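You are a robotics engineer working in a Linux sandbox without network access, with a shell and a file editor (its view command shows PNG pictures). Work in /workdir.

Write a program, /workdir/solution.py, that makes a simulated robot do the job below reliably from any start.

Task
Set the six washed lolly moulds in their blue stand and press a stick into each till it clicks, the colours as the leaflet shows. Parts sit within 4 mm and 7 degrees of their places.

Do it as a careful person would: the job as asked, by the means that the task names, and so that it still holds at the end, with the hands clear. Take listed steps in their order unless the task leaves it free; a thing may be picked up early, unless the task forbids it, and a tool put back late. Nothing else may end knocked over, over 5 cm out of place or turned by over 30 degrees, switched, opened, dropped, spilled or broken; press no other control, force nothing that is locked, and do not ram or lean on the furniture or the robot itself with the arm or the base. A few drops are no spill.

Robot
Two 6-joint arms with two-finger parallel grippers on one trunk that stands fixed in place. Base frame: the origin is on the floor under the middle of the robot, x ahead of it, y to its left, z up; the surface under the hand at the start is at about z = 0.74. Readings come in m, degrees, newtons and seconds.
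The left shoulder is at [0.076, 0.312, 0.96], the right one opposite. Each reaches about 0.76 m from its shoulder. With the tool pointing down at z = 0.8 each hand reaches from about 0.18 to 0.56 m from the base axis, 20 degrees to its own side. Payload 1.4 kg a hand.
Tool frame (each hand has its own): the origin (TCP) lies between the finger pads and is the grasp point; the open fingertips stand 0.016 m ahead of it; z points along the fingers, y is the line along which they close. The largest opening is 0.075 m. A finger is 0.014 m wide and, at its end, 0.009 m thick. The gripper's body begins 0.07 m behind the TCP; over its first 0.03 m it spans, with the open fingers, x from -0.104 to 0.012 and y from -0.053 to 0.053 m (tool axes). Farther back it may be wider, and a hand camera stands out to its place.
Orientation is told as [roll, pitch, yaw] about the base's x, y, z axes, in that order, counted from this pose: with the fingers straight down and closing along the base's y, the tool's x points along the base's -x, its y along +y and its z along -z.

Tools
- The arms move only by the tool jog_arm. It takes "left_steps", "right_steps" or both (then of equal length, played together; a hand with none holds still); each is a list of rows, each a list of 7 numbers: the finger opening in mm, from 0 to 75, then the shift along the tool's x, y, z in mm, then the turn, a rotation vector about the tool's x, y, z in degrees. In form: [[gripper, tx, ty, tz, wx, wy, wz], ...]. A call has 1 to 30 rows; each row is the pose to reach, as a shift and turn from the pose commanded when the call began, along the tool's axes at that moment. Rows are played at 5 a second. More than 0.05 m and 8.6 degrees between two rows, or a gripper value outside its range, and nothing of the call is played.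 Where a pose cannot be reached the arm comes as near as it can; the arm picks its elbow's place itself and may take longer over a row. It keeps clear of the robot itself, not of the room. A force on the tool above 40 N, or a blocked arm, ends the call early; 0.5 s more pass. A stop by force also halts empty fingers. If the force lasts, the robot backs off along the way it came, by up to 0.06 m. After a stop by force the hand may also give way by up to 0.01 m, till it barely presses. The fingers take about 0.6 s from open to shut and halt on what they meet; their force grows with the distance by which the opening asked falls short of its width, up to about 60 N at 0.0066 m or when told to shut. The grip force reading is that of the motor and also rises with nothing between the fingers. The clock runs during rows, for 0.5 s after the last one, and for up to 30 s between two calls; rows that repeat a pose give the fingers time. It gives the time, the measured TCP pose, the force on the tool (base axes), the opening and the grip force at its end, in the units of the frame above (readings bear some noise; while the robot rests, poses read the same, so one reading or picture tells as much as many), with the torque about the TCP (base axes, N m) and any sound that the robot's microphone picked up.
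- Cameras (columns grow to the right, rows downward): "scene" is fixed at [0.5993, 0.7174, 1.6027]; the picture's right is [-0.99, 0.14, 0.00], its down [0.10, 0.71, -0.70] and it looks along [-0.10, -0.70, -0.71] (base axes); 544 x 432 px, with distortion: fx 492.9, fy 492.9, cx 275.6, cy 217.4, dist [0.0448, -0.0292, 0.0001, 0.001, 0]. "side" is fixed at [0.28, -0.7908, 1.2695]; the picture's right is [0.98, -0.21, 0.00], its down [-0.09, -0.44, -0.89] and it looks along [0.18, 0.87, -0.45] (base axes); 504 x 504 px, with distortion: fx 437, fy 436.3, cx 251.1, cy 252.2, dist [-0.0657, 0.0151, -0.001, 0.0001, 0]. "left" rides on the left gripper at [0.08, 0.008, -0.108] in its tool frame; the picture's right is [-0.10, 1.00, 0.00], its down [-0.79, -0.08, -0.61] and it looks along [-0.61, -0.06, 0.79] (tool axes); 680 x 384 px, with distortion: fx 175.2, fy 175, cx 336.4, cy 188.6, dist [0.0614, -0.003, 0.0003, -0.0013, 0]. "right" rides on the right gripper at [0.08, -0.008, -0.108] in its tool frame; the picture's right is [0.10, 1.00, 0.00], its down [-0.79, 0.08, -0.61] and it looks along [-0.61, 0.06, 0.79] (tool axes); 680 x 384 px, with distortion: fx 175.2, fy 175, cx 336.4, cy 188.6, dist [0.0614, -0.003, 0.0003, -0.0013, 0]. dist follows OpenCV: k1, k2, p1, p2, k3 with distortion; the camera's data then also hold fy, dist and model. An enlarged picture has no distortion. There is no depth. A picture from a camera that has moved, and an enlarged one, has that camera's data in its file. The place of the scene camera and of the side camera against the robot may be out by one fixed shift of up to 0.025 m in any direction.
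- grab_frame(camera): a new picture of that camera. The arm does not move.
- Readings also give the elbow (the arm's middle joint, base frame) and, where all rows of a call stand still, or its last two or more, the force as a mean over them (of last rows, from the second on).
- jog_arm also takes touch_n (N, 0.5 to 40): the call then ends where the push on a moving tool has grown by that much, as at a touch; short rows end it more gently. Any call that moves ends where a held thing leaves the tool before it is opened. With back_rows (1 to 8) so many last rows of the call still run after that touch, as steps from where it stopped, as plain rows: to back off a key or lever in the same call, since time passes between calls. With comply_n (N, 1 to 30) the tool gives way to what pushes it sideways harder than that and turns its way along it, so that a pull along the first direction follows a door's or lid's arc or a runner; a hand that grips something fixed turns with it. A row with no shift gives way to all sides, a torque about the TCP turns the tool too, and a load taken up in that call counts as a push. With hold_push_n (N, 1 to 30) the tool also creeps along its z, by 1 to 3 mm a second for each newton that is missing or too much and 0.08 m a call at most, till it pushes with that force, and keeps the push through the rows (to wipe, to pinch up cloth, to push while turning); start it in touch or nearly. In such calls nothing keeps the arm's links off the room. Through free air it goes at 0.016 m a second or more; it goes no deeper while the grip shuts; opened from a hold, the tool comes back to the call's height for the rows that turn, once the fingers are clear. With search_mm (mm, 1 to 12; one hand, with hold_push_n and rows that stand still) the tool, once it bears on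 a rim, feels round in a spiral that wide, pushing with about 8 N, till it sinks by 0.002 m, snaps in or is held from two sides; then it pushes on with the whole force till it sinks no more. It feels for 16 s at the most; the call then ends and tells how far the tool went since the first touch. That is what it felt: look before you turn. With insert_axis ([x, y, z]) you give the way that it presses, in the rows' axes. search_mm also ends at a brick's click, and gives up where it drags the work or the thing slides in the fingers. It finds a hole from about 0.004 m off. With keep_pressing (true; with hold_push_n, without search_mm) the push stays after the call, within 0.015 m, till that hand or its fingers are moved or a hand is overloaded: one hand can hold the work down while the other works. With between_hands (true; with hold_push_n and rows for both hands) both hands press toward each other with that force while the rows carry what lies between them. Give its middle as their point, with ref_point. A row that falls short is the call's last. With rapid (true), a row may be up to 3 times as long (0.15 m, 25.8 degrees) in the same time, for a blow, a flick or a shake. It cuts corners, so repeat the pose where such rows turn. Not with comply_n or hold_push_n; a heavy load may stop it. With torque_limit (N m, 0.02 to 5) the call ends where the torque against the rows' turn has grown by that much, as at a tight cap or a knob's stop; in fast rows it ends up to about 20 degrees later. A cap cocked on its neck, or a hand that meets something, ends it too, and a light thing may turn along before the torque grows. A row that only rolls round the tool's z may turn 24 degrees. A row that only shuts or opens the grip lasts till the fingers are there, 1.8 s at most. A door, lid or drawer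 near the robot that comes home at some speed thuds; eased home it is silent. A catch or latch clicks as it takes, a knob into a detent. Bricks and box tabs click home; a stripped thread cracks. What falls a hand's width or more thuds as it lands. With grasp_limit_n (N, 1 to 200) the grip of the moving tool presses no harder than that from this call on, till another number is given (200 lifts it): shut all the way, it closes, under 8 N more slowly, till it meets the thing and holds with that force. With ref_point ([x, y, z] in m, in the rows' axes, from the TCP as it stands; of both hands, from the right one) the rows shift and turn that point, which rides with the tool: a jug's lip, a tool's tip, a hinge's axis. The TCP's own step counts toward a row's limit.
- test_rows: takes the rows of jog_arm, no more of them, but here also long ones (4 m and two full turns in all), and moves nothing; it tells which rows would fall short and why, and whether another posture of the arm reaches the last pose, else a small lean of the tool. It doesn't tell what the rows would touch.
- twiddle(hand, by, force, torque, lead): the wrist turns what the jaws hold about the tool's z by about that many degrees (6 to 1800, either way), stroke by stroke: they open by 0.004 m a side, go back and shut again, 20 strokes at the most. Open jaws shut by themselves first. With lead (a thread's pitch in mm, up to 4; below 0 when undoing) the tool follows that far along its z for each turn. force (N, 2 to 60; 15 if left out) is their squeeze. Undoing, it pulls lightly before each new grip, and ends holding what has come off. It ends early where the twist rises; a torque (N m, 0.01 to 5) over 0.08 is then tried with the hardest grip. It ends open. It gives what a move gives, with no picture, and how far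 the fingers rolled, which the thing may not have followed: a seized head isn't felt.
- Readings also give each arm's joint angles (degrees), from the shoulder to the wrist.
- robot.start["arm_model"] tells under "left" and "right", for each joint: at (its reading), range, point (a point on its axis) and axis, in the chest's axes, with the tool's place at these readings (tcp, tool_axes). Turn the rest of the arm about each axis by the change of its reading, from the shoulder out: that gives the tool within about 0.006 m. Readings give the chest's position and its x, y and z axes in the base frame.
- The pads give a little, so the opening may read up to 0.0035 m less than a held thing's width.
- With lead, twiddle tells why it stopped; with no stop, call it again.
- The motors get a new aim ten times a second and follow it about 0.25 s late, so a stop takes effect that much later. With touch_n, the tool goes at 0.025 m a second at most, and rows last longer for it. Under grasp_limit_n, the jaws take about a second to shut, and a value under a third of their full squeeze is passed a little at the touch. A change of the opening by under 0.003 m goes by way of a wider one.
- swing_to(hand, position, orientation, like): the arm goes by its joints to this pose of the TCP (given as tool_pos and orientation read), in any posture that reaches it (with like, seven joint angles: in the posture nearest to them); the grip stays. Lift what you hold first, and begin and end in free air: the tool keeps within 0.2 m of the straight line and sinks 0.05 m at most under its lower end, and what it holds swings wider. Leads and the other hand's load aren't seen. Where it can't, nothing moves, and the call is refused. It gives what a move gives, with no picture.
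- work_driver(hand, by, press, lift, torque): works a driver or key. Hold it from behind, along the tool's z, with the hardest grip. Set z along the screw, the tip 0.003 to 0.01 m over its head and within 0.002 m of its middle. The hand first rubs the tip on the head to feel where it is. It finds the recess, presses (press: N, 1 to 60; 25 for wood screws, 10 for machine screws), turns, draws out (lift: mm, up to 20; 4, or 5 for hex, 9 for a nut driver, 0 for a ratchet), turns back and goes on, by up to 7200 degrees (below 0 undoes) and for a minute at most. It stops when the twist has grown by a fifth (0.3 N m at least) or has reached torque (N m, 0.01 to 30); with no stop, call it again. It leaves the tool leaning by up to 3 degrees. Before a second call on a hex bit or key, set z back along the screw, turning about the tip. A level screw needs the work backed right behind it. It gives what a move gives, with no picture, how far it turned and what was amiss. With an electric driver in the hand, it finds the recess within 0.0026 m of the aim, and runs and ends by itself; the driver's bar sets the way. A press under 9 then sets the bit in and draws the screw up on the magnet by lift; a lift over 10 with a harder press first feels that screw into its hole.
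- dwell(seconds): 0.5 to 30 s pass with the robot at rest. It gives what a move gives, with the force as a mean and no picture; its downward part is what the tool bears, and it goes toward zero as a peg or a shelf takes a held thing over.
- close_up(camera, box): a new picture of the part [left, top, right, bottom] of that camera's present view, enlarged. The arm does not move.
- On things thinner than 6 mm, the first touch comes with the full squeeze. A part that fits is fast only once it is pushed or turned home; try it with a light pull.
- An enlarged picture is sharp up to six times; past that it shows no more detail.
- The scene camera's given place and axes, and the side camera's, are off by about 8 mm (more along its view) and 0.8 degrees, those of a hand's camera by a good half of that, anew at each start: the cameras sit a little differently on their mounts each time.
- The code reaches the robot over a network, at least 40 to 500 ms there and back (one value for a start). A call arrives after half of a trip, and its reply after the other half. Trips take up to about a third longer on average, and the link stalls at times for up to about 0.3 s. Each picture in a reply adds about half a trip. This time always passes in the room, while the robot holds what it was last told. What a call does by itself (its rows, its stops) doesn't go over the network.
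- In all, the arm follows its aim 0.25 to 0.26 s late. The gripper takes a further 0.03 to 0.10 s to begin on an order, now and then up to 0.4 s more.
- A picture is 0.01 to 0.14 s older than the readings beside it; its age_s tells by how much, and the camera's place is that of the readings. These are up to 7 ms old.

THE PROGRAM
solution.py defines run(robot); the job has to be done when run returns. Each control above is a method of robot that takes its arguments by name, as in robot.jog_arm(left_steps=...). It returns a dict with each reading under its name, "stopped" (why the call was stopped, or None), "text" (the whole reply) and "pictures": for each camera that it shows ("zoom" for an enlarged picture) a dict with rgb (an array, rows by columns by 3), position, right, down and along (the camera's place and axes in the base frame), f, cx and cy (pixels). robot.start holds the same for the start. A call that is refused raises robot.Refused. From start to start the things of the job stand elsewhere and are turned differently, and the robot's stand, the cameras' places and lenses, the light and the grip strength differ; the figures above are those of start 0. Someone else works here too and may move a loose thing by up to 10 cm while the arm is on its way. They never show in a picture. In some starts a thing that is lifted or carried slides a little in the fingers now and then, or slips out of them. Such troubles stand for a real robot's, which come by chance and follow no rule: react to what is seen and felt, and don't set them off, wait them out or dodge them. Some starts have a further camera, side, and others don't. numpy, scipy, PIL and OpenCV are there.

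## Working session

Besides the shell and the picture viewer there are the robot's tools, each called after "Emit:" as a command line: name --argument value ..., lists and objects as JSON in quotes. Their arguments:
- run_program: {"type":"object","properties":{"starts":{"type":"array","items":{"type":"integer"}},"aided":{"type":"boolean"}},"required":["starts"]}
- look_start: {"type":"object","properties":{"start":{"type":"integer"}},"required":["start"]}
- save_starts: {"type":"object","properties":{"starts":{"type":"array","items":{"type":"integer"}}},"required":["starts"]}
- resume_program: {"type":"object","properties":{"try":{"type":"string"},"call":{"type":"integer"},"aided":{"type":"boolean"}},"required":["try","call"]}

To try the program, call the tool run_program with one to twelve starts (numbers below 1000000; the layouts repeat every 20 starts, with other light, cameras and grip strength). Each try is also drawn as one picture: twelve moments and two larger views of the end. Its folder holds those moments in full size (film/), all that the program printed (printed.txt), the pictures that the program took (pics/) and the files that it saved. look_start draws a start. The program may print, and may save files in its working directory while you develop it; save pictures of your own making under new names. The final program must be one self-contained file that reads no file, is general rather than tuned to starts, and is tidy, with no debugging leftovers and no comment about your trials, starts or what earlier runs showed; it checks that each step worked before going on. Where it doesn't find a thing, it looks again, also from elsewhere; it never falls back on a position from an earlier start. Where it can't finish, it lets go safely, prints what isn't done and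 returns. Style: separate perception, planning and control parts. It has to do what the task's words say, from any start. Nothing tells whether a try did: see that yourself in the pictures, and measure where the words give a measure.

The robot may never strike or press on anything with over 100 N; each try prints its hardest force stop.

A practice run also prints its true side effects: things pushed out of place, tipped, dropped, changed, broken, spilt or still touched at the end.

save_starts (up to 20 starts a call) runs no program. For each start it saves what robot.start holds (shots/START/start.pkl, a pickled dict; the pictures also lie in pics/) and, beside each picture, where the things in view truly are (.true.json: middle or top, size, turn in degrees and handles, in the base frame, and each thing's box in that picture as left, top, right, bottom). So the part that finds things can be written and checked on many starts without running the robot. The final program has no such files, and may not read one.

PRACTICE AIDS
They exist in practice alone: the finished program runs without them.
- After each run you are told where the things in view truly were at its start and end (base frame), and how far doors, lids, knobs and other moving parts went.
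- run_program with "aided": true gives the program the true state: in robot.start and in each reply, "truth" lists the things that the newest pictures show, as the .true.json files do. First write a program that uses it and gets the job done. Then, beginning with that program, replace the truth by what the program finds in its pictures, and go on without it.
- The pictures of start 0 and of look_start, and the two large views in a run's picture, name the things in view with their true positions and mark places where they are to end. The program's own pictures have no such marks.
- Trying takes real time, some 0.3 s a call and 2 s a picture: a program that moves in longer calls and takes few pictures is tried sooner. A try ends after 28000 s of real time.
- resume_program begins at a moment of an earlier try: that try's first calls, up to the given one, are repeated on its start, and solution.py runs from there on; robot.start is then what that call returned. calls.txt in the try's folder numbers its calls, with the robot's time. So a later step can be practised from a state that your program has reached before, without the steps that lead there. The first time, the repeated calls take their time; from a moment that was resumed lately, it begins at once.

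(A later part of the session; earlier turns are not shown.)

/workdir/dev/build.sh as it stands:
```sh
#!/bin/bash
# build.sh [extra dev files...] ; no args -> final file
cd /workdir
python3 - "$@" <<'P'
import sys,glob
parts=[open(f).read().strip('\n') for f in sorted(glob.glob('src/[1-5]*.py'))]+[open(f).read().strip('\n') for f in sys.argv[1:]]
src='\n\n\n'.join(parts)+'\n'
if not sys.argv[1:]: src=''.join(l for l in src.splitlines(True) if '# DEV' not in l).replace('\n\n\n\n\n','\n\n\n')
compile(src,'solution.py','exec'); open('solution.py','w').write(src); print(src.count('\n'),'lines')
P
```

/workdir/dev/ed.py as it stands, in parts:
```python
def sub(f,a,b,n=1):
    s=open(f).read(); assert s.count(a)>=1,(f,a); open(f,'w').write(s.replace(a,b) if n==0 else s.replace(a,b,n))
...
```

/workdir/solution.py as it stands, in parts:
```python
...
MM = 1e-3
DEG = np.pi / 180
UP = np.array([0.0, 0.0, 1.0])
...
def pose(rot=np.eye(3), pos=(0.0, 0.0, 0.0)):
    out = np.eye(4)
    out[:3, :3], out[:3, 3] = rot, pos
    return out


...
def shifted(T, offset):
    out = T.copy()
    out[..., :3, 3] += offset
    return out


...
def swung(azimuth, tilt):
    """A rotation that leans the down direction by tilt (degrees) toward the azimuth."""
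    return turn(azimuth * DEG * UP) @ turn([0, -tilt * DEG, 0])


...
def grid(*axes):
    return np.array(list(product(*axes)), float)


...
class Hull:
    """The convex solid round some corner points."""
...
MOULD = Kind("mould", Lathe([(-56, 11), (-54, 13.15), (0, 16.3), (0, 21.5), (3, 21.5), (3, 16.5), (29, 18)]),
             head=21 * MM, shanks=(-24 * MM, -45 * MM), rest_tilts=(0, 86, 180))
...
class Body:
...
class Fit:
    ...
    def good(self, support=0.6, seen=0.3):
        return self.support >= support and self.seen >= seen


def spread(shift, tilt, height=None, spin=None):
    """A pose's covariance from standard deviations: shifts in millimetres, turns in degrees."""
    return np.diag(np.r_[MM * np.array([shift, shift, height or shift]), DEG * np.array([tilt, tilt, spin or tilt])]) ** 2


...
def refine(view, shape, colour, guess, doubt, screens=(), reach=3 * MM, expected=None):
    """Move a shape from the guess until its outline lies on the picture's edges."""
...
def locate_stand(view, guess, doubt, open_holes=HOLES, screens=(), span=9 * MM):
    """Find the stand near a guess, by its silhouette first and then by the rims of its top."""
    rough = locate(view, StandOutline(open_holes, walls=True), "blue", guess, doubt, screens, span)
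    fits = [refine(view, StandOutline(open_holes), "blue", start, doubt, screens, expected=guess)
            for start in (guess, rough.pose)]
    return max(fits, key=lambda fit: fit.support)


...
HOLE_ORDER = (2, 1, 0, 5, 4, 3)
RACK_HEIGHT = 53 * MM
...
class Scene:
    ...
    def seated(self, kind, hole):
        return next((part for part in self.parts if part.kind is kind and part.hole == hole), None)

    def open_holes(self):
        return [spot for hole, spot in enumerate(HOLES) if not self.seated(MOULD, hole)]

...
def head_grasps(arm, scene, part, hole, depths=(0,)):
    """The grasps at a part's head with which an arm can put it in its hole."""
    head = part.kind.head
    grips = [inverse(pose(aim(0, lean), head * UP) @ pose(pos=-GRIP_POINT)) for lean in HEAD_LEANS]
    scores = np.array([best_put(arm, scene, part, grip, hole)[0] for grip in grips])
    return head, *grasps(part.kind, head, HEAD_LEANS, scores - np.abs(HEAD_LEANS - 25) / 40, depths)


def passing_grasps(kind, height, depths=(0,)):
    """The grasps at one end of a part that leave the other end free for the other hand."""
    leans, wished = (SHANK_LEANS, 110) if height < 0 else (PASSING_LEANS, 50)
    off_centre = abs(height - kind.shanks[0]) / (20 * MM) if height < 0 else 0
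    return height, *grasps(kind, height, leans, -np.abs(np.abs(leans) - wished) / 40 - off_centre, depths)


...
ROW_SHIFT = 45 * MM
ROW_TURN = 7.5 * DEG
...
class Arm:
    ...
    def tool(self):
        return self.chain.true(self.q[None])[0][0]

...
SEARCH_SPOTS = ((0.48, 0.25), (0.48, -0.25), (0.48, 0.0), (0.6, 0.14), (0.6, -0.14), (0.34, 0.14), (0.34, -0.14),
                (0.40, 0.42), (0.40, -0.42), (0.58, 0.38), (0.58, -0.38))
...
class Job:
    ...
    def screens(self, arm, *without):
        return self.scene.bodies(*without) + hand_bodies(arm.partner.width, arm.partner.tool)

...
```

```bash
cd /workdir && sed -n 930,1400p solution.py
```

```text
        """The kinds and colours of the parts whose place is not known, and how many of each."""
        wanted = [(MOULD, "white")] + [(STICK, colour) for colour in STICK_COLOURS]
        return [(kind, colour, self.lacks(colour)) for kind, colour in wanted if self.lacks(colour)]

    def undone(self):
        """The kinds and holes that are still to do, in working order."""
        done = {(part.kind, part.hole) for part in self.parts if part.done}
        return [step for step in product((MOULD, STICK), HOLE_ORDER) if step not in done]

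    def move_stand(self, T):
        self.stand.pose = T
        for part in self.parts:
            if part.hole is not None:
                part.pose = self.seat(part.kind, part.hole)

    def note_racks(self):
        """Take it that a beam runs under each racked stick, on to its nearest neighbour."""
        spots = [part.pose[:3, 3] for part in self.parts if part.racked]
        pairs = {tuple(sorted(np.argsort(np.linalg.norm((spots - spot)[:, :2], axis=1))[:2])) for spot in spots}
        self.racks = []
        for pair in pairs:
            a, b = spots[pair[0]], spots[pair[-1]]
            ends, sides = (-25 * MM, np.linalg.norm(b - a) + 25 * MM), (-14 * MM, 14 * MM)
            heading = np.arctan2(b[1] - a[1], b[0] - a[0]) / DEG
            self.racks.append(Body(Hull(grid(ends, sides, (0, RACK_HEIGHT))), pose(swung(heading, 0), (*a[:2], self.floor))))


def clearance(carried, tools, bodies, floor=-np.inf):
    """For each tool pose, how far what the tool carries keeps from the bodies and the floor, up to ROOMY."""
    room = np.full(len(tools), ROOMY)
    for mover in carried:
        poses = tools @ mover.pose
        corners = place(poses, mover.shape.corners)
        low, high = corners.min(1), corners.max(1)
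        room = np.minimum(room, low[:, 2] - floor)
        for body in bodies:
            box = place(body.pose, body.shape.corners)
            near = np.flatnonzero(np.all((low < box.max(0) + ROOMY) & (high > box.min(0) - ROOMY), 1))
            if len(near):
                relative = inverse(body.pose) @ poses[near]
                room[near] = np.min([room[near], body.shape.distance(place(relative, mover.shape.skin)).min(1),
                                     mover.shape.distance(place(inverse(relative), body.shape.skin)).min(1)], 0)
    return room


def wished_axes(arm, spots):
    """The tool's axes that suit an arm at some spots, each scaled by how much it matters: the tool leans
    away from the arm's foot, with the camera behind it."""
    outward = unit((spots - arm.chain.points[0]) * (1, 1, 0))
    sin, cos = np.sin(35 * DEG), np.cos(35 * DEG)
    return np.stack([-cos * outward - sin * UP, 0 * outward, 2 * (sin * outward - cos * UP)], -1) / 3


def comfort(arm, ways):
    """How easily an arm reaches each way (a few tool poses in a row); -inf where it does not."""
    scores = np.sum(wished_axes(arm, ways[..., :3, 3]) * ways[..., :3, :3], (-2, -1)).min(1)
    tried = scores > 0.25
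    if tried.any():
        q, reached = arm.chain.solve(ways[tried].reshape(-1, 4, 4))
        scores[tried] += np.where(reached, arm.chain.ease(q), -np.inf).reshape(-1, ways.shape[1]).min(1)
    return np.where(tried, scores, -np.inf)


def roominess(room):
    return np.where(room > TIGHT, 2 * np.sqrt(np.abs(room) / ROOMY) - 2, -np.inf)


def best_way(arm, ways, carried, bodies, floor, bonus=0.0):
    """The score and the index of the way that is easiest to reach and clearest."""
    bounds, best = comfort(arm, ways) + bonus, (-np.inf, None)
    order = np.argsort(-bounds)
    for first in range(0, len(order), 4):
        some = order[first:first + 4]
        if bounds[some[0]] <= best[0]:
            break
        room = clearance(carried, ways[some].reshape(-1, 4, 4), bodies, floor).reshape(len(some), -1).min(1)
        best = max([best, *zip(bounds[some] + roominess(room), some)], key=lambda entry: entry[0])
    return best


def opening_for(kind, height):
    """The opening with which the fingers go round a part, and leave it."""
    return max(2 * kind.shape.radius(height) + 18 * MM, 34 * MM)


def grasps(kind, height, leans, bonus, depths=(0,)):
    """Tool poses in a part's frame at which the open hand keeps off the part, each with its bonus."""
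    tools = np.array([backed(pose(aim(0, lean), height * UP) @ pose(pos=-GRIP_POINT), depth)
                      for depth in depths for lean in leans])
    bonus = np.concatenate([bonus - depth / SHALLOWER for depth in depths])
    room = clearance(hand_bodies(opening_for(kind, height)), tools, [Body(kind.shape, np.eye(4))])
    good = (room > 1.5 * MM) & np.isfinite(bonus)
    return (SPINS @ tools[good, None]).reshape(-1, 4, 4), np.repeat(bonus[good], len(SPINS))


def grip_height(grip):
    """Where along its axis a part is held."""
    return place(inverse(grip), GRIP_POINT)[2]


def backed(tool, distance=STAND_OFF):
    return tool @ pose(pos=-distance * UP)


def approach(tools):
    """For each of some tool poses, the way from the stand-off to it."""
    return np.stack([backed(tools), tools], 1)


def lift_of(part):
    """The shift that lifts a part free; one that stands may have its foot in a hole."""
    axis = part.pose[:3, 2]
    return (HOVER - part.shape.low) * axis if angle(axis, UP) < 45 * DEG else 35 * MM * UP


def rise_of(part):
    """How far over its seat a part is lined up: its foot then clears the rims of the seated moulds."""
    return (HOVER - part.shape.low + (RIM_HEIGHT if part.kind is MOULD else 0)) * UP


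def best_put(arm, scene, part, grip, hole):
    """The score and the pose, turned as suits the arm, in which a part that is held so is to end."""
    seats = scene.seat(part.kind, hole) @ SPINS
    down = seats @ inverse(grip)
    ways = np.stack([shifted(down, rise_of(part)), down, backed(down)], 1)
    hand = hand_bodies(opening_for(part.kind, grip_height(grip)))
    score, index = best_way(arm, ways, hand, scene.bodies(part), scene.floor)
    return score, None if index is None else seats[index]


def plan_put(arm, scene, hole):
    """The pose in which the held part is to end; None if the arm cannot put it there."""
    return best_put(arm, scene, arm.part, arm.grip, hole)[1] if grip_height(arm.grip) > 0 else None


def head_grasps(arm, scene, part, hole, depths=(0,)):
    """The grasps at a part's head with which an arm can put it in its hole."""
    head = part.kind.head
    grips = [inverse(pose(aim(0, lean), head * UP) @ pose(pos=-GRIP_POINT)) for lean in HEAD_LEANS]
    scores = np.array([best_put(arm, scene, part, grip, hole)[0] for grip in grips])
    return head, *grasps(part.kind, head, HEAD_LEANS, scores - np.abs(HEAD_LEANS - 25) / 40, depths)


def passing_grasps(kind, height, depths=(0,)):
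    """The grasps at one end of a part that leave the other end free for the other hand."""
    leans, wished = (SHANK_LEANS, 110) if height < 0 else (PASSING_LEANS, 50)
    off_centre = abs(height - kind.shanks[0]) / (20 * MM) if height < 0 else 0
    return height, *grasps(kind, height, leans, -np.abs(np.abs(leans) - wished) / 40 - off_centre, depths)


@dataclass
class Grasp:
    """A hand's pose in a part's frame, and the opening with which it goes there."""
    arm: object
    tool: np.ndarray
    opening: float


def repetition(failed, tools):
    """A penalty for each tool pose that grips where a failed one did, and more if it also leans the same way."""
    penalty = np.zeros(len(tools))
    for tool in failed:
        shift, tilt = np.linalg.norm(gap(tool, tools).reshape(-1, 2, 3), axis=2).T
        penalty += (shift < 12 * MM) * (2 + 2 * (tilt < 20 * DEG))
    return penalty


def plan_pick(arms, scene, part, hole, failed=()):
    """The best grasp with which an arm can bring the part home or else pass it on; None if there is none."""
    kind, depths = part.kind, (0, SHALLOWER)
    floor = min(scene.floor, cloud([part])[:, 2].min() + 2 * MM)
    best = -np.inf, None
    for arm in arms:
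        choices = [(0, head_grasps(arm, scene, part, hole, depths))]
        choices += [(PASS_COST * (1 + (height > 0)), passing_grasps(kind, height, depths))
                    for height in kind.shanks + (kind.head,)]
        for cost, (height, options, bonus) in choices:
            if len(options) and bonus.max() + 2 - cost > best[0]:
                tools, opening = part.pose @ options, opening_for(kind, height)
                ways = np.stack([backed(tools), tools, shifted(tools, lift_of(part))], 1)
                score, index = best_way(arm, ways, hand_bodies(opening), scene.bodies(part), floor,
                                        bonus - cost - repetition(failed, tools))
                if score > best[0]:
                    best = score, Grasp(arm, options[index], opening)
    return best[1]


def offers(giver, scene):
    """Poses low over the work in which an arm can hold out its part, and how easily."""
    spots = scene.stand.pose[:3, 3] + grid((-0.07, -0.01), (-0.05, 0.01, 0.07), (0.11, 0.15))
    tools = []
    for spot in spots:
        attitudes = grid(giver.chain.bearing(spot) + np.r_[-40:41:20], range(20, 81, 15), range(-90, 91, 18))
        rots = Rotation.from_euler("ZYZ", attitudes * (1, -1, -1), degrees=True).as_matrix() @ TOOL_DOWN
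        tools += [pose(rot, spot - rot @ giver.grip[:3, 3]) for rot in rots]
    tools = np.array(tools)
    scores = comfort(giver, approach(tools)) - 5 * (tools[:, 2, 3] - spots[0, 2])
    return tools[np.isfinite(scores)], scores[np.isfinite(scores)]


def plan_meeting(giver, taker, scene, hole):
    """The best way to pass the held part on: the giver's pose and the taker's grasp; None if there is none."""
    part, kind = giver.part, giver.part.kind
    held_at = grip_height(giver.grip)
    height, options, bonus = head_grasps(taker, scene, part, hole) if held_at < 0 else passing_grasps(kind, kind.shanks[0])
    giving, taking = hand_bodies(opening_for(kind, held_at)), hand_bodies(opening_for(kind, height))
    facing = (giver.grip @ options)[:, 2, 2]
    options, bonus = options[facing < 0.2], (bonus - facing)[facing < 0.2]
    bonus += 2 * roominess(clearance(taking, giver.grip @ options, giving))
    tools, scores = offers(giver, scene)
    parts = tools @ giver.grip
    wished = np.swapaxes(parts[:, :3, :3], 1, 2) @ wished_axes(taker, parts[:, :3, 3])
    hopes = scores[:, None] + bonus + wished.reshape(-1, 9) @ options[:, :3, :3].reshape(-1, 9).T
    i, j = np.unravel_index(np.argsort(-hopes, axis=None)[:min(3000, np.isfinite(hopes).sum())], hopes.shape)
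    tools, takes, options = tools[i], parts[i] @ options[j], options[j]
    totals = scores[i] + bonus[j] + comfort(taker, approach(takes))
    for k in np.argsort(-totals)[:min(300, np.isfinite(totals).sum())]:
        if all(clearance(hand, approach(tool[None])[0], scene.bodies(part), scene.floor).min() >= ROOMY
               for hand, tool in ((giving, tools[k]), (taking, takes[k]))):
            return tools[k], Grasp(taker, options[k], opening_for(kind, height))
    return None


def plan_park(arm):
    """A pose beside the work that leaves it free for the other arm."""
    foot = arm.chain.points[0]
    spot = foot + (0.23, np.sign(foot[1]) * 0.16, 0.08)
    return pose(aim(arm.chain.bearing(spot), 20), spot)


def plan_view(arm, scene, target, distance, azimuth=0, tilt=20, roll=0):
    """A clear pose, as near as may be to the wished attitude, from which the hand's camera sees the target."""
    changes = grid((0, -15, 15, -30, 30), (0, -10, 10, 20, 30, 40))
    azimuth += arm.chain.bearing(target)
    tools = np.array([backed(pose(aim(azimuth + a, tilt + t) @ turn(roll * DEG * UP), target), distance)
                      for a, t in changes])
    q, good = arm.chain.solve(tools)
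    good &= clearance(arm.carried(), tools, scene.bodies(arm.part), scene.floor) >= ROOMY
    costs = np.linalg.norm(changes, axis=1) - 25 * arm.chain.ease(q)
    return tools[good][costs[good].argmin()] if good.any() else None


def plan_route(arm, scene, goal, others):
    """Joint angles that lead an arm to a true pose, over whatever is in the way; None if there is no way."""
    (end,), (reached,) = arm.chain.solve(goal[None], spare=0.3)
    if not reached:
        return None
    carried, bodies, best = arm.carried(), scene.bodies(arm.part) + others, None
    for first, second in sorted(product((0, 6, 13, 22), repeat=2), key=sum):
        corners = np.array([arm.q, arm.q - first * SHOULDER_DEGREE, end - second * SHOULDER_DEGREE, end])
        legs = [np.linspace(a, b, int(np.abs(b - a).max() / (1.5 * DEG)) + 1, endpoint=False)
                for a, b in zip(corners, corners[1:]) if np.any(a != b)]
        route = np.vstack(legs + [end])
        tools = arm.chain.true(route)[0]
        room = clearance(carried, tools, bodies, scene.floor)
        wished = [np.linalg.norm(tools[:, :3, 3] - tools[k, :3, 3], axis=1) / 4 + room[k] for k in (0, -1)]
        lack = np.max(np.minimum(np.min(wished, 0), ROOMY) - room)
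        if best is None or lack < best[0]:
            best = lack, route
        if lack < 1 * MM:
            break
    return best[1] if best[0] < 10 * MM else None


def plan_set_down(arm, scene):
    """A tool pose at which the held part, as level as may be, touches a free place of the board; or None."""
    tools, offsets = [], grid((-0.02, 0.02, 0.06, 0.1), steps(0.28, 0.04), (0,))
    for spot, tilt in product(scene.stand.pose[:3, 3] + offsets, (15, 35, 55)):
        tool = pose(aim(arm.chain.bearing(spot), tilt), spot)
        tools.append(shifted(tool, (scene.floor + 3 * MM - cloud(arm.carried(tool))[:, 2].min()) * UP))
    tools = np.array(tools)
    ways = np.stack([shifted(tools, 0.07 * UP), tools, backed(tools)], 1)
    index = best_way(arm, ways, arm.carried(), scene.bodies(arm.part), -np.inf, -np.abs(tools @ arm.grip)[:, 2, 2])[1]
    return None if index is None else tools[index]


# ======================================================================================
# Control
# ======================================================================================

WIDE_OPEN = 75 * MM
EMPTY = 1.5 * MM
ROW_SHIFT = 45 * MM
ROW_TURN = 7.5 * DEG
ROWS_PER_CALL = 30
STRAIGHT_ELBOW = 45 * DEG


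class Trouble(Exception):
    """A step did not work out."""


def camera_pose(picture):
    axes = np.array([picture["right"], picture["down"], picture["along"]]).T
    return pose(Rotation.from_matrix(axes).as_matrix(), picture["position"])


class Arm:
    """One arm with its hand and camera. Callers give and get true poses."""

    def __init__(self, robot, side):
        self.robot, self.side = robot, side
        self.chain = Chain(robot.start, side)
        self.note(robot.start)
        self.opening = WIDE_OPEN
        self.lens = robot.start["pictures"][side]
        self.told_mount = self.mount = inverse(self.reading) @ camera_pose(self.lens)
        self.gains = np.ones(3, np.float32)
        self.partner = self.part = self.grip = None
        self.snapped = False

    def note(self, reply):
        rot = Rotation.from_euler("xyz", reply[f"{self.side}_orientation"], degrees=True).as_matrix()
        self.q = DEG * np.array(reply[f"{self.side}_joint angles"])[self.chain.used]
        self.note_pose(pose(rot @ TOOL_DOWN, reply[f"{self.side}_tool_pos"]))
        self.width = float(np.clip(reply[f"{self.side}_gripper_width"], 0, WIDE_OPEN))

    def note_pose(self, reading):
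        self.reading = reading
        self.q = self.chain.joints_at(reading, self.q)

    @property
    def tool(self):
        return self.chain.true(self.q[None])[0][0]

    @property
    def has_lost(self):
        return self.part is not None and self.width < EMPTY

    def carried(self, tool=np.eye(4)):
        """The hand and what it holds."""
        held = [Body(self.part.shape, tool @ self.grip)] if self.part else []
        return hand_bodies(self.width, tool) + held

    def hold(self, part):
        self.part, self.grip = part, inverse(self.tool) @ part.pose

    def play(self, readings, **options):
        """Play rows that lead through these read poses. The motors' lag at the start carries over."""
        relative = inverse(self.reading) @ np.array(readings)
        rows = np.c_[np.full(len(relative), self.opening / MM), relative[:, :3, 3] / MM,
                     Rotation.from_matrix(relative[:, :3, :3]).as_rotvec(degrees=True)]
        try:
            reply = self.robot.jog_arm(**{f"{self.side}_steps": rows.round(3).tolist()}, **options)
        except self.robot.Refused as refusal:
            raise Trouble(f"a move of the {self.side} arm was refused: {refusal}") from refusal
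        self.note(reply)
        self.partner.note(reply)
        if self.part:
            self.part.pose = self.tool @ self.grip
        self.snapped |= any(sound in str(reply.get("heard")) for sound in ("snap", "click"))
        return reply

    def follow(self, readings, pace=1.0, rest=0, **options):
        """Move along a finely sampled path of read poses, and rest some rows at its end. Gives the last reply."""
        moves = gap(readings[:-1], readings[1:])
        rows = np.maximum(np.linalg.norm(moves[:, :3], axis=1) / ROW_SHIFT, np.linalg.norm(moves[:, 3:], axis=1) / ROW_TURN)
        passed = np.r_[0, np.cumsum(rows + 1e-9)]
        times = np.linspace(0, 1, int(1.35 * passed[-1] / pace) + 2)[1:]
        spots = np.interp(passed[-1] * (times - 0.3 * np.sin(2 * np.pi * times) / (2 * np.pi)), passed, range(len(passed)))
        before = np.minimum(spots.astype(int), len(moves) - 1)
        path = [twisted(readings[i], moves[i] * (spot - i)) for i, spot in zip(before, spots)]
        path += path[-1:] * rest
        for first in range(0, len(path), ROWS_PER_CALL):
            reply = self.play(path[first:first + ROWS_PER_CALL], **options)
            if reply["stopped"] or "out of reach" in reply["text"]:
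                break
        return reply

    def reading_for(self, goal):
        (q,), (reached,) = self.chain.solve(goal[None], spare=0.0)
        if not reached:
            raise Trouble(f"a pose is out of the {self.side} arm's reach")
        return self.chain.read(q[None])[0][0]

    def reach(self, goal, pace=0.5, **options):
        """Move straight to a true pose. Gives the reply."""
        return self.follow(np.array([self.reading, self.reading_for(goal)]), pace, **options)

    def check(self, reply):
        if reply["stopped"]:
            raise Trouble(f"the {self.side} arm was stopped: {reply['stopped']}")
        if "out of reach" in reply["text"]:
            raise Trouble(f"the {self.side} arm fell short of its goal")
        if self.has_lost:
            raise Trouble(f"the {self.part.name} slipped out of the {self.side} hand")

    def go(self, goal, pace=0.5, **options):
        self.check(self.reach(goal, pace, **options))

    def back_off(self, start):
        """Go straight to a pose and on along the way that the fingers came, as far as the arm reaches."""
        if not within(self.tool, start, 5 * MM, 5 * DEG):
            self.reach(start)
        goals = np.array([backed(start, share * STAND_OFF) for share in (1, 0.75, 0.5)])
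        for goal in goals[self.chain.solve(goals, spare=0.0)[1]][:1]:
            self.reach(goal)

    def travel(self, route):
        """Move along a route of joint angles. A nearly straight arm takes longer to come to rest."""
        rest = 6 if min(self.q[2], route[-1, 2]) < STRAIGHT_ELBOW else 2
        self.check(self.follow(self.chain.read(np.vstack([self.q, route]))[0], rest=rest))

    def settle(self, goal):
        """Make up for the joints' friction until the tool stands at the goal."""
        for _ in range(3):
            if within(self.tool, goal, 1.2 * MM, 1 * DEG):
                return
            self.go(goal)

    def set_fingers(self, opening, **options):
        self.opening = opening
        return self.play([self.reading], **options)

    def shut(self, width=0.0):
        """Squeeze, after bringing the fingers gently to a thing of this width."""
        if width:
            self.set_fingers(width - 1 * MM)
        if self.set_fingers(0)["stopped"]:
            self.set_fingers(0)

    def look(self, points=None, at_fingers=False):
        """An enlarged picture round the points, or of the whole view."""
        size = np.array(self.lens["rgb"].shape[1::-1], float)
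        low, high = np.zeros(2), size
        if points is not None:
            local = place(inverse(self.tool @ self.mount), points)
            flat = np.clip(local[:, :2] / np.maximum(local[:, 2:], 0.02), -2, 2)
            flat *= 1 + self.lens.get("dist", [0])[0] * np.sum(flat ** 2, 1, keepdims=True)
            pixels = np.clip((self.lens["cx"], self.lens["cy"]) + self.lens["f"] * flat, 0, size)
            part = size * np.clip(np.max((np.ptp(pixels, axis=0) + 24) / size), 0.25, 1)
            low = np.clip((pixels.min(0) + pixels.max(0) - part) / 2, 0, size - part)
            high = low + part
        picture = self.robot.close_up(camera=self.side, box=np.r_[low, high].round().astype(int).tolist())["pictures"]["zoom"]
        self.note_pose(camera_pose(picture) @ inverse(self.told_mount))
        tool = self.tool
        own_hand = [place(tool, body.shape.corners) for body in hand_bodies(self.width)[:3]]
        return View(picture, tool @ self.mount, self.gains, () if at_fingers else own_hand)

    def find_fingers(self):
        """Correct the camera's place on the hand by where it sees the fingers. Tells whether it saw them."""
        information, pull = [], []
        for opening in (30 * MM, WIDE_OPEN):
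            self.set_fingers(opening)
            view = self.look(place(self.tool, grid((-0.03, 0.01), (-0.05, 0.05), (-0.03, 0.02))), at_fingers=True)
            fit = locate(view, FingerOutline(self.width), "black", self.tool, spread(6, 0.3), span=12 * MM)
            if fit.good(0.65):
                information.append(np.linalg.inv(fit.covariance))
                pull.append(information[-1] @ gap(self.tool, fit.pose))
        if len(pull) < 2:
            return False
        self.mount = inverse(twisted(self.tool, np.linalg.solve(sum(information), sum(pull)))) @ self.tool @ self.mount
        return True

    def learn(self, fit, known):
        """Calibrate on a thing of known pose, which the camera has just seen as in the fit."""
        tool = self.tool
        lever = np.eye(6)
        lever[:3, 3:] = np.cross(tool[:3, 3] - fit.pose[:3, 3], np.eye(3))
        self.chain.learn(self.q, known @ inverse(fit.pose) @ tool, lever @ fit.covariance @ lever.T)


# ======================================================================================
# The job
# ======================================================================================

HOLE_NAMES = [f"{row} {side}" for row, side in product(("back", "front"), ("left", "middle", "right"))]
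STAND_SPOTS = ((0.46, 0.08), (0.46, 0.25), (0.56, 0.0), (0.36, 0.1), (0.46, -0.05))
SEARCH_SPOTS = ((0.48, 0.25), (0.48, -0.25), (0.48, 0.0), (0.6, 0.14), (0.6, -0.14), (0.34, 0.14), (0.34, -0.14),
                (0.40, 0.42), (0.40, -0.42), (0.58, 0.38), (0.58, -0.38))
CALIBRATION_VIEWS = ((0.13, 0, 45, 0), (0.15, 25, 30, 45), (0.15, -25, 35, -45), (0.20, 0, 15, 0))
```

```bash
cd /workdir && sed -n 1400,1873p solution.py
```

```text
CALIBRATION_VIEWS = ((0.13, 0, 45, 0), (0.15, 25, 30, 45), (0.15, -25, 35, -45), (0.20, 0, 15, 0))
OTHER_SIDES = (0, 35, -35, 60, -60)
ATTEMPTS = 10
ROUNDS = 2
TOUCH = 20
PULL = 12 * MM
ARM_RANGE = 0.7


class Unavailable(Trouble):
    """A part is nowhere to be seen, or no hand can get at it."""


class Job:
    def __init__(self, robot):
        self.arms = left, right = Arm(robot, "left"), Arm(robot, "right")
        left.partner, right.partner = right, left
        self.scene = Scene()
        self.last_seen = []
        self.failed_grasps = []
        self.attempt = 0

    # ---- getting about ----

    @property
    def holder(self):
        return next((arm for arm in self.arms if arm.part), None)

    def nearest_arm(self, point):
        return min(self.arms, key=lambda arm: np.linalg.norm(arm.chain.points[0] - point))

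    def travel(self, arm, goal):
        route = plan_route(arm, self.scene, goal, arm.partner.carried(arm.partner.tool))
        if route is None:
            raise Trouble(f"the {arm.side} arm has no clear way")
        arm.travel(route)

    def park(self, arm):
        goal = plan_park(arm)
        if np.linalg.norm(arm.tool[:3, 3] - goal[:3, 3]) > 0.06:
            self.travel(arm, goal)

    def go_alone(self, arm, goal):
        """Travel with the other arm out of the way."""
        self.park(arm.partner)
        self.travel(arm, goal)

    def face(self, arm, target, distance, *attitude):
        """Bring a hand's camera to face the target. Tells whether it could."""
        goal = plan_view(arm, self.scene, target, distance, *attitude)
        if goal is not None:
            self.go_alone(arm, goal)
            if arm.opening != WIDE_OPEN and not arm.part:
                arm.set_fingers(WIDE_OPEN)
        return goal is not None

    # ---- getting to know the room ----

    def screens(self, arm, *without):
        return self.scene.bodies(*without) + hand_bodies(arm.partner.width, arm.partner.tool)

    def first_sight(self, arm):
        """Find the fingers and then the stand in a hand's camera."""
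        side, fingers_found = np.sign(arm.chain.points[0, 1]), False
        for x, y in STAND_SPOTS:
            if self.face(arm, np.array([x, side * y, SURFACE_HEIGHT]), 0.26, 0, 10):
                arm.gains = white_balance(arm.look().image)
                fingers_found = fingers_found or arm.find_fingers()
                fit = fingers_found and find_stand(arm.look(place(arm.tool, grid((-0.1, 0.1), (-0.2, 0.2), (0.22,)))))
                if fit:
                    return fit
        raise Trouble(f"the {arm.side} camera found no {'stand' if fingers_found else 'fingers'}")

    def learn_from(self, arm, distance, *attitude):
        """Calibrate an arm on one more view of the stand. Tells whether the stand was in its place."""
        stand = self.scene.stand
        if not self.face(arm, stand.pose[:3, 3], distance, *attitude):
            return False
        fit = locate_stand(arm.look(cloud([stand])), stand.pose, spread(8, 2), span=18 * MM)
        if fit.good():
            arm.learn(fit, stand.pose)
        return fit.good()

    def calibrate(self):
        """Fit the errors of both arms to views of the stand, which has to stay in its place meanwhile."""
        for _ in range(3):
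            self.scene.stand, counts = None, []
            for arm in self.arms:
                arm.chain.unlearn()
                fit = self.first_sight(arm)
                self.scene.stand = self.scene.stand or Body(STAND, aligned(fit.pose, UP))
                arm.learn(fit, self.scene.stand.pose)
                counts.append(sum(self.learn_from(arm, *view) for view in CALIBRATION_VIEWS))
            if min(counts) >= 3 and self.learn_from(self.arms[0], 0.12, -20, 60):
                return
        raise Trouble("the arms could not be calibrated on the stand")

    def leaflet_views(self):
        """Pictures of what stands behind the work: wide ones, each followed by close ones of its blue patches."""
        for z, y in product((0.1, 0.03), (-0.1, 0.1, -0.3, 0.3)):
            target = np.array([0.82, y, self.scene.floor + z])
            arm = self.nearest_arm(target)
            if self.face(arm, target, 0.33, 0, 60):
                wide = arm.look(target + grid((0,), (-0.3, 0.3), (-0.22, 0.12)))
                yield wide
                for field in blue_fields(wide):
                    yield arm.look(np.array([wide.eye + 0.4 * wide.ray(pixel) for pixel in field[:, 0]]))

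    def read_leaflet(self):
        for view in self.leaflet_views():
            self.scene.colours = read_plan(view)
            if self.scene.colours:
                return
        raise Trouble("the leaflet could not be read")

    # ---- keeping track of the parts ----

    def forget(self, part):
        """Note that a part is no longer where it was thought to be."""
        self.scene.parts.remove(part)
        self.last_seen.insert(0, tuple(part.pose[:2, 3]))

    def check_stand(self, arm, view):
        scene = self.scene
        if not locate_stand(view, scene.stand.pose, spread(2, 0.3), scene.open_holes(), self.screens(arm, scene.stand)).good():
            fit = find_stand(view, scene.open_holes())
            if fit:
                scene.move_stand(fit.pose)

    def check_parts(self, arm, view, spot):
        """Correct the parts that are in plain sight round a spot, and forget those that are gone."""
        for part in list(self.scene.parts):
            away = np.linalg.norm((part.pose[:3, 3] - spot)[:2])
            if away < 0.13 and part is not arm.partner.part:
                fit = locate_part(view, part, self.screens(arm, part))
                if fit.seen > 0.7 and fit.support < (0.35 if part.done else 0.6):
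                    self.forget(part)
                elif fit.good(0.7, 0.7) and away < 0.05 and not part.done:
                    part.pose = fit.pose

    def find_missing(self, arm, view, spot, fallen):
        """Take up the missing parts that the picture shows in the stand's holes or round a spot."""
        scene = self.scene

        def in_area(point):
            return (np.linalg.norm((point - spot)[:2]) < 0.22 and
                    np.linalg.norm((point - self.nearest_arm(point).chain.points[0])[:2]) < ARM_RANGE)

        for kind, colour, _ in scene.missing() if fallen else ():
            for hole in scene.free_seats(kind):
                part = Part(kind, colour, scene.seat(kind, hole), hole, done=kind is MOULD)
                fit = locate_part(view, part, self.screens(arm))
                if scene.lacks(colour) and fit.good(0.75, 0.6) and within(part.pose, fit.pose, 10 * MM, 15 * DEG):
                    part.pose = part.pose if part.done else fit.pose
                    scene.parts.append(part)
        for kind, colour, count in scene.missing():
            found = find_parts(view, kind, colour, scene.floor, self.screens(arm), in_area, count, fallen)
            scene.parts += found

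    def survey(self, x, y, distance=0.24, fallen=True):
        """Look down on a spot, on each attempt from another side, and bring the scene there up to date."""
        spot = np.array([x, y, self.scene.floor + 0.03])
        arm = self.holder.partner if self.holder else self.nearest_arm(spot)
        beyond = 0.03 * unit((spot - arm.chain.points[0]) * (1, 1, 0))
        if not self.face(arm, spot + beyond, distance, OTHER_SIDES[self.attempt % len(OTHER_SIDES)], 12):
            return
        view = arm.look(spot + grid((-0.15, 0.15), (-0.17, 0.17), (0,)))
        if np.linalg.norm((spot - self.scene.stand.pose[:3, 3])[:2]) < 0.06:
            self.check_stand(arm, view)
        self.check_parts(arm, view, spot)
        self.find_missing(arm, view, spot, fallen)

    def survey_stand(self):
        self.survey(*self.scene.stand.pose[:2, 3], 0.2)

    def search(self, colours, fallen=True):
        """Look over the table, first where a part went missing, until no part of these colours is missing."""
        spots, self.last_seen = self.last_seen[:2], []
        spots += sorted(SEARCH_SPOTS, key=lambda spot: np.linalg.norm(np.subtract(spot, spots[0]))) if spots else SEARCH_SPOTS
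        for x, y in spots:
            if any(map(self.scene.lacks, colours)):
                self.survey(x, y, fallen=fallen)

    def choose(self, kind, hole):
        """The part that is next for a hole, freshly seen; None if the hole turns out to be done."""
        scene = self.scene
        colour = "white" if kind is MOULD else scene.colours[hole]
        for _ in range(3):
            if self.last_seen or not scene.loose(colour):
                self.search([colour])
            if (kind, hole) not in scene.undone():
                return None
            if not scene.loose(colour):
                raise Unavailable(f"no loose {colour} {kind.name} was found")
            part = scene.loose(colour)[0]
            self.survey(*part.pose[:2, 3], 0.18)
            if part in scene.parts:
                return part
        raise Trouble(f"two looks do not agree on a {colour} {kind.name}")

    # ---- close looks ----

    def sight(self, arm, part):
        """Correct the pose of a part that the hand is about to grip."""
        view, screens, giver = arm.look(cloud([part])), self.screens(arm, part), arm.partner
        fit = locate_held(view, part, giver.tool, screens) if part is giver.part else locate_part(view, part, screens)
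        if not fit.good():
            if part is not giver.part:
                self.forget(part)
                self.find_missing(arm, view, part.pose[:3, 3], fallen=True)
            raise Trouble(f"the {part.name} is not where it was expected")
        expected, part.pose = part.pose, fit.pose
        if part is giver.part and not within(expected, fit.pose, 10 * MM, 12 * DEG):
            giver.hold(part)
            raise Trouble(f"the {part.name} has slid in the fingers")

    def sight_held(self, arm, view):
        """Correct how the held part sits in the fingers. Tells whether it was seen."""
        part = arm.part
        fit = locate_held(view, part, arm.tool, self.screens(arm, part))
        if fit.good():
            part.pose = fit.pose
            arm.hold(part)
        return fit.good()

    def look_at_hole(self, arm, hole, *also):
        region = place(self.scene.stand.pose, HOLES[hole] + grid((-0.06, 0.06), (-0.07, 0.07), (0, 0.05)))
        return arm.look(np.vstack([region, cloud(also)]))

    def sight_seat(self, arm, view, kind, hole):
        """Where the picture shows the seat for a part: a hole of the stand, or the rim of the mould in it."""
        scene, mould = self.scene, self.scene.seated(MOULD, hole)
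        if kind is STICK:
            fit = locate_part(view, mould, self.screens(arm, mould))
            return place(fit.pose, RIM_HEIGHT * UP) if fit.good() else None
        fit = locate_stand(view, scene.stand.pose, spread(2, 0.3), scene.open_holes(), self.screens(arm, scene.stand))
        return place(fit.pose, HOLES[hole]) if fit.good(0.6, 0.1) else None

    # ---- handling ----

    def take(self, grasp, part):
        """From the stand-off, go round a part and grip it. If that fails, back off."""
        arm, start = grasp.arm, grasp.arm.tool
        try:
            for _ in range(3):
                self.sight(arm, part)
                start = backed(part.pose @ grasp.tool)
                off = np.linalg.norm(gap(arm.tool, start)[:3])
                if off > 4 * MM:
                    arm.go(start)
                if off < 9 * MM:
                    break
            goal = part.pose @ grasp.tool
            arm.go(goal, touch_n=TOUCH)
            arm.settle(goal)
            expected = 2 * part.shape.radius(grip_height(inverse(grasp.tool)))
            arm.shut(expected)
            if not max(expected - 4.5 * MM, EMPTY) < arm.width < expected + 3 * MM:
                raise Trouble(f"the fingers did not close on the {part.name}")
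        except Trouble:
            arm.set_fingers(grasp.opening)
            arm.back_off(start)
            raise
        arm.hold(part)

    def release(self, arm):
        """Open the fingers and draw the hand back."""
        opening = opening_for(arm.part.kind, grip_height(arm.grip))
        arm.part = None
        arm.set_fingers(opening)
        arm.back_off(arm.tool)

    def grip(self, part, hole):
        """Grip a loose part with the hand that suits, and give that arm."""
        grasp = plan_pick(self.arms, self.scene, part, hole, self.failed_grasps)
        if grasp is None:
            part.setbacks += 1
            raise Unavailable(f"no hand can get at the {part.name}")
        arm, goal = grasp.arm, part.pose @ grasp.tool
        arm.opening = grasp.opening
        try:
            self.go_alone(arm, backed(goal))
            self.take(grasp, part)
        except Trouble:
            if self.attempt or part in self.scene.parts:
                self.failed_grasps.append(goal)
            raise
        return arm

    def lift(self, arm):
        part = arm.part
        part.racked, part.hole = False, None
        arm.go(shifted(arm.tool, lift_of(part)), pace=0.4)

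    def pass_on(self, giver, hole):
        taker, part = giver.partner, giver.part
        meeting = plan_meeting(giver, taker, self.scene, hole)
        if meeting is None:
            self.set_down(giver)
            raise Trouble(f"the hands cannot pass the {part.name}")
        offer, grasp = meeting
        self.go_alone(giver, offer)
        taker.opening = grasp.opening
        self.travel(taker, backed(part.pose @ grasp.tool))
        self.take(grasp, part)
        self.release(giver)
        self.park(giver)

    def set_down(self, arm):
        """Lay the held part on a free place of the board."""
        part, tool = arm.part, plan_set_down(arm, self.scene)
        if tool is None:
            raise Trouble(f"there is no free place for the {part.name}")
        self.go_alone(arm, shifted(tool, 0.07 * UP))
        arm.reach(shifted(tool, -2 * MM * UP), touch_n=TOUCH / 2)
        self.release(arm)
        self.forget(part)

    def line_up(self, arm, hole):
        """Hold the part straight over its seat, and give the tool's pose for when it is in."""
        part = arm.part
        for _ in range(3):
            view = self.look_at_hole(arm, hole, part)
            if not self.sight_held(arm, view):
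                raise Trouble(f"the {part.name} is not seen in the hand")
            seat = self.sight_seat(arm, view, part.kind, hole)
            if seat is None:
                self.survey_stand()
                raise Trouble(f"the seat for the {part.name} is not where it was expected")
            down = pose(aligned(part.pose, self.scene.stand.pose[:3, 2])[:3, :3], seat) @ inverse(arm.grip)
            above = shifted(down, rise_of(part))
            if not within(arm.tool, above, 15 * MM, 8 * DEG):
                break
            close = within(arm.tool, above, 6 * MM, 4 * DEG)
            arm.go(above)
            if close:
                return down
        raise Trouble(f"the {part.name} has slid in the fingers")

    def holds_fast(self, arm, hole):
        """Pull the held stick up a little: whether its mould comes along. If it does, both are set back."""
        start, mould = arm.tool, self.scene.seated(MOULD, hole)
        arm.go(shifted(start, PULL * UP))
        view, screens = self.look_at_hole(arm, hole), self.screens(arm, mould)
        stayed, came = (refine(view, mould.seen_shape, mould.colour, shifted(mould.pose, rise * UP), spread(2, 1), screens)
                        for rise in (0, arm.tool[2, 3] - start[2, 3]))
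        fast = came.support > max(stayed.support, 0.5)
        if fast:
            arm.reach(start, touch_n=TOUCH / 2)
        return fast

    def press(self, arm, down, hole):
        """Push a stick home in small steps until it clicks."""
        for depth in (0, 2, 4, 6, 8):
            reply = arm.reach(shifted(down, -depth * MM * UP), touch_n=TOUCH)
            if arm.snapped:
                return
            if reply["stopped"]:
                break
        if arm.has_lost or not self.holds_fast(arm, hole):
            raise Trouble(f"the {arm.part.name} did not click")

    def leave(self, arm, hole):
        """Let go of a part in its hole, and see that it sits there."""
        part = arm.part
        self.release(arm)
        part.pose, part.hole = self.scene.seat(part.kind, hole), hole
        fit = locate_part(self.look_at_hole(arm, hole), part, self.screens(arm, part))
        part.done = fit.good(0.55) and within(part.pose, fit.pose, 8 * MM, 7 * DEG)
        if not part.done:
            self.forget(part)
            raise Trouble(f"the {part.name} is not seated")

    def put(self, arm, seat, hole):
        part, rise = arm.part, rise_of(arm.part)
        self.go_alone(arm, shifted(seat, rise) @ inverse(arm.grip))
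        down = self.line_up(arm, hole)
        arm.snapped = False
        try:
            arm.go(shifted(down, 14 * MM * UP), touch_n=TOUCH)
            arm.settle(shifted(down, 14 * MM * UP))
            if part.kind is STICK:
                self.press(arm, down, hole)
            else:
                arm.reach(down, touch_n=TOUCH / 2)
        except Trouble:
            if arm.has_lost:
                self.forget(part)
                self.release(arm)
            else:
                arm.reach(shifted(down, rise))
            raise
        self.leave(arm, hole)

    # ---- the whole ----

    def advance(self, kind, hole):
        """Bring a part home from wherever it is now."""
        if not self.holder:
            part = self.choose(kind, hole)
            if part is None:
                return
            arm = self.grip(part, hole)
            if part.hole == hole and self.holds_fast(arm, hole):
                return self.leave(arm, hole)
            self.lift(arm)
        for _ in range(3):
            seat = plan_put(self.holder, self.scene, hole)
            if seat is not None:
                return self.put(self.holder, seat, hole)
            self.pass_on(self.holder, hole)
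        raise Trouble(f"no hand can put the {kind.name} in")

    def note_losses(self):
        for arm in self.arms:
            if arm.part:
                arm.shut()
            if arm.has_lost:
                self.forget(arm.part)
                arm.part = None

    def fill(self, kind, hole):
        """Try for a hole until it is done. A part that keeps failing is put down and gripped anew."""
        self.failed_grasps, in_hand, unavailable = [], 0, 0
        for self.attempt in range(ATTEMPTS):
            if unavailable == 3 or (kind is STICK and not self.scene.seated(MOULD, hole)):
                break
            try:
                if in_hand >= 3:
                    self.set_down(self.holder)
                return self.advance(kind, hole)
            except Trouble as trouble:
                print(f"{HOLE_NAMES[hole]} {kind.name}: {trouble}")
                self.note_losses()
                in_hand = in_hand + 1 if self.holder else 0
                unavailable += isinstance(trouble, Unavailable)
        if self.holder:
            self.set_down(self.holder)

    def do(self):
        self.calibrate()
        self.search(("white",) + STICK_COLOURS, fallen=False)
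        self.scene.note_racks()
        self.read_leaflet()
        for _ in range(ROUNDS):
            for step in self.scene.undone():
                if step in self.scene.undone():
                    self.fill(*step)
            self.attempt = 0
            self.survey_stand()
            if not self.scene.undone():
                return

    def finish(self):
        """Put down what is still held, take the hands away and tell what is not done."""
        try:
            self.note_losses()
            if self.holder:
                self.set_down(self.holder)
            for arm in self.arms:
                self.park(arm)
        except Trouble as trouble:
            print(f"Could not clear the hands: {trouble}")
        undone = [f"{HOLE_NAMES[hole]} {kind.name}" for kind, hole in self.scene.undone()]
        print(f"Not done: {', '.join(undone)}" if undone else "All six moulds stand with their sticks clicked in.")


def run(robot):
    job = Job(robot)
    try:
        job.do()
    except Exception as trouble:
        print(f"Stopped: {trouble}")
    job.finish()
```

```bash
cd /workdir && awk 'length>120{print FILENAME":"FNR": "$0}' src/[1-5]*.py; cat dev/ed.py
```

```text
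src/2_perception.py:119:     return np.diag(np.r_[MM * np.array([shift, shift, height or shift]), DEG * np.array([tilt, tilt, spin or tilt])]) ** 2
src/3_planning.py:49:         return [hole for hole in HOLE_ORDER if not self.seated(kind, hole) and (kind is MOULD or self.seated(MOULD, hole))]
src/3_planning.py:85:             self.racks.append(Body(Hull(grid(ends, sides, (0, RACK_HEIGHT))), pose(swung(heading, 0), (*a[:2], self.floor))))
src/3_planning.py:265:     height, options, bonus = head_grasps(taker, scene, part, hole) if held_at < 0 else passing_grasps(kind, kind.shanks[0])
src/4_control.py:77:         if reply["stopped"] or "heard" in reply or "out of reach" in reply["text"]: print("reply", self.side, reply["stopped"], reply.get("heard"), self.width, self.force, self.tool[:3, 3], [v for k, v in reply.items() if "reach" in k])  # DEV
src/4_control.py:83:         rows = np.maximum(np.linalg.norm(moves[:, :3], axis=1) / ROW_SHIFT, np.linalg.norm(moves[:, 3:], axis=1) / ROW_TURN)
src/4_control.py:86:         spots = np.interp(passed[-1] * (times - 0.3 * np.sin(2 * np.pi * times) / (2 * np.pi)), passed, range(len(passed)))
src/4_control.py:160:         picture = self.robot.close_up(camera=self.side, box=np.r_[low, high].round().astype(int).tolist())["pictures"]["zoom"]
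src/5_job.py:138:         if not locate_stand(view, scene.stand.pose, spread(2, 0.3), scene.open_holes(), self.screens(arm, scene.stand)).good():
src/5_job.py:174:             for part in found: print("found", part.name, place(inverse(scene.stand.pose), part.pose[:3, 3]) + (.485, -.01, .816), part.pose[:3, 2], part.racked)  # DEV
src/5_job.py:196:         spots += sorted(SEARCH_SPOTS, key=lambda spot: np.linalg.norm(np.subtract(spot, spots[0]))) if spots else SEARCH_SPOTS
src/5_job.py:369:         stayed, came = (refine(view, mould.seen_shape, mould.colour, shifted(mould.pose, rise * UP), spread(2, 1), screens)
def sub(f,a,b,n=1):
    s=open(f).read(); assert s.count(a)>=1,(f,a); open(f,'w').write(s.replace(a,b) if n==0 else s.replace(a,b,n))
def between(f,a,b,new):
    s=open(f).read(); i=s.index(a); j=s.index(b,i+1) if b else len(s); open(f,'w').write(s[:i]+new+s[j:])
g,p,pl,c,j=['/workdir/src/'+x for x in('1_geometry.py','2_perception.py','3_planning.py','4_control.py','5_job.py')]
w='/workdir/dev/wrap.py'
```

```bash
cd /workdir && cp -r src src_017 && PYTHONPATH=dev python3 - <<'E'
from ed import *
sub(p,'''    return np.diag(np.r_[MM * np.array([shift, shift, height or shift]), DEG * np.array([tilt, tilt, spin or tilt])]) ** 2
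''','''    shifts, turns = np.array([shift, shift, height or shift]), np.array([tilt, tilt, spin or tilt])
    return np.diag(np.r_[MM * shifts, DEG * turns]) ** 2
''')
sub(pl,'''        return [hole for hole in HOLE_ORDER if not self.seated(kind, hole) and (kind is MOULD or self.seated(MOULD, hole))]
''','''        return [hole for hole in HOLE_ORDER
                if not self.seated(kind, hole) and (kind is MOULD or self.seated(MOULD, hole))]
''')
sub(pl,'''            self.racks.append(Body(Hull(grid(ends, sides, (0, RACK_HEIGHT))), pose(swung(heading, 0), (*a[:2], self.floor))))
''','''            beam = Hull(grid(ends, sides, (0, RACK_HEIGHT)))
            self.racks.append(Body(beam, pose(swung(heading, 0), (*a[:2], self.floor))))
''')
sub(pl,'''    height, options, bonus = head_grasps(taker, scene, part, hole) if held_at < 0 else passing_grasps(kind, kind.shanks[0])
''','''    height, options, bonus = (head_grasps(taker, scene, part, hole) if held_at < 0
                              else passing_grasps(kind, kind.shanks[0]))
''')
sub(c,'''        rows = np.maximum(np.linalg.norm(moves[:, :3], axis=1) / ROW_SHIFT, np.linalg.norm(moves[:, 3:], axis=1) / ROW_TURN)
''','''        rows = np.max(np.linalg.norm(moves.reshape(-1, 2, 3), axis=2) / (ROW_SHIFT, ROW_TURN), 1)
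''')
sub(c,'''        spots = np.interp(passed[-1] * (times - 0.3 * np.sin(2 * np.pi * times) / (2 * np.pi)), passed, range(len(passed)))
''','''        eased = times - 0.3 * np.sin(2 * np.pi * times) / (2 * np.pi)
        spots = np.interp(passed[-1] * eased, passed, range(len(passed)))
''')
sub(c,'''        picture = self.robot.close_up(camera=self.side, box=np.r_[low, high].round().astype(int).tolist())["pictures"]["zoom"]
''','''        box = np.r_[low, high].round().astype(int).tolist()
        picture = self.robot.close_up(camera=self.side, box=box)["pictures"]["zoom"]
''')
sub(j,'''        scene = self.scene
        if not locate_stand(view, scene.stand.pose, spread(2, 0.3), scene.open_holes(), self.screens(arm, scene.stand)).good():
''','''        scene, screens = self.scene, self.screens(arm, self.scene.stand)
        if not locate_stand(view, scene.stand.pose, spread(2, 0.3), scene.open_holes(), screens).good():
''')
sub(j,'''        spots += sorted(SEARCH_SPOTS, key=lambda spot: np.linalg.norm(np.subtract(spot, spots[0]))) if spots else SEARCH_SPOTS
''','''        spots += (sorted(SEARCH_SPOTS, key=lambda spot: np.linalg.norm(np.subtract(spot, spots[0]))) if spots
                  else SEARCH_SPOTS)
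''')
sub(j,'''        stayed, came = (refine(view, mould.seen_shape, mould.colour, shifted(mould.pose, rise * UP), spread(2, 1), screens)
                        for rise in (0, arm.tool[2, 3] - start[2, 3]))
''','''        guesses = mould.pose, shifted(mould.pose, (arm.tool[2, 3] - start[2, 3]) * UP)
        stayed, came = (refine(view, mould.seen_shape, mould.colour, guess, spread(2, 1), screens) for guess in guesses)
''')
E
dev/build.sh; awk 'length>120{print FNR": "length}' solution.py; python3 -m pyflakes solution.py 2>&1 | head; grep -nE '_tb|dg\(|\.force|DEV|open\(|truth' solution.py; diff <(cat src_017/*.py) <(cat src/*.py); cp solution.py solution_018.py
```

```text
1880 lines
python3.13: No module named pyflakes
585c585,586
<     return np.diag(np.r_[MM * np.array([shift, shift, height or shift]), DEG * np.array([tilt, tilt, spin or tilt])]) ** 2
---
>     shifts, turns = np.array([shift, shift, height or shift]), np.array([tilt, tilt, spin or tilt])
>     return np.diag(np.r_[MM * shifts, DEG * turns]) ** 2
916c917,918
<         return [hole for hole in HOLE_ORDER if not self.seated(kind, hole) and (kind is MOULD or self.seated(MOULD, hole))]
---
>         return [hole for hole in HOLE_ORDER
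>                 if not self.seated(kind, hole) and (kind is MOULD or self.seated(MOULD, hole))]
952c954,955
<             self.racks.append(Body(Hull(grid(ends, sides, (0, RACK_HEIGHT))), pose(swung(heading, 0), (*a[:2], self.floor))))
---
>             beam = Hull(grid(ends, sides, (0, RACK_HEIGHT)))
>             self.racks.append(Body(beam, pose(swung(heading, 0), (*a[:2], self.floor))))
1132c1135,1136
<     height, options, bonus = head_grasps(taker, scene, part, hole) if held_at < 0 else passing_grasps(kind, kind.shanks[0])
---
>     height, options, bonus = (head_grasps(taker, scene, part, hole) if held_at < 0
>                               else passing_grasps(kind, kind.shanks[0]))
1284c1288
<         rows = np.maximum(np.linalg.norm(moves[:, :3], axis=1) / ROW_SHIFT, np.linalg.norm(moves[:, 3:], axis=1) / ROW_TURN)
---
>         rows = np.max(np.linalg.norm(moves.reshape(-1, 2, 3), axis=2) / (ROW_SHIFT, ROW_TURN), 1)
1287c1291,1292
<         spots = np.interp(passed[-1] * (times - 0.3 * np.sin(2 * np.pi * times) / (2 * np.pi)), passed, range(len(passed)))
---
>         eased = times - 0.3 * np.sin(2 * np.pi * times) / (2 * np.pi)
>         spots = np.interp(passed[-1] * eased, passed, range(len(passed)))
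1361c1366,1367
<         picture = self.robot.close_up(camera=self.side, box=np.r_[low, high].round().astype(int).tolist())["pictures"]["zoom"]
---
>         box = np.r_[low, high].round().astype(int).tolist()
>         picture = self.robot.close_up(camera=self.side, box=box)["pictures"]["zoom"]
1524,1525c1530,1531
<         scene = self.scene
<         if not locate_stand(view, scene.stand.pose, spread(2, 0.3), scene.open_holes(), self.screens(arm, scene.stand)).good():
---
>         scene, screens = self.scene, self.screens(arm, self.scene.stand)
>         if not locate_stand(view, scene.stand.pose, spread(2, 0.3), scene.open_holes(), screens).good():
1583c1589,1590
<         spots += sorted(SEARCH_SPOTS, key=lambda spot: np.linalg.norm(np.subtract(spot, spots[0]))) if spots else SEARCH_SPOTS
---
>         spots += (sorted(SEARCH_SPOTS, key=lambda spot: np.linalg.norm(np.subtract(spot, spots[0]))) if spots
>                   else SEARCH_SPOTS)
1756,1757c1763,1764
<         stayed, came = (refine(view, mould.seen_shape, mould.colour, shifted(mould.pose, rise * UP), spread(2, 1), screens)
<                         for rise in (0, arm.tool[2, 3] - start[2, 3]))
---
>         guesses = mould.pose, shifted(mould.pose, (arm.tool[2, 3] - start[2, 3]) * UP)
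>         stayed, came = (refine(view, mould.seen_shape, mould.colour, guess, spread(2, 1), screens) for guess in guesses)
```

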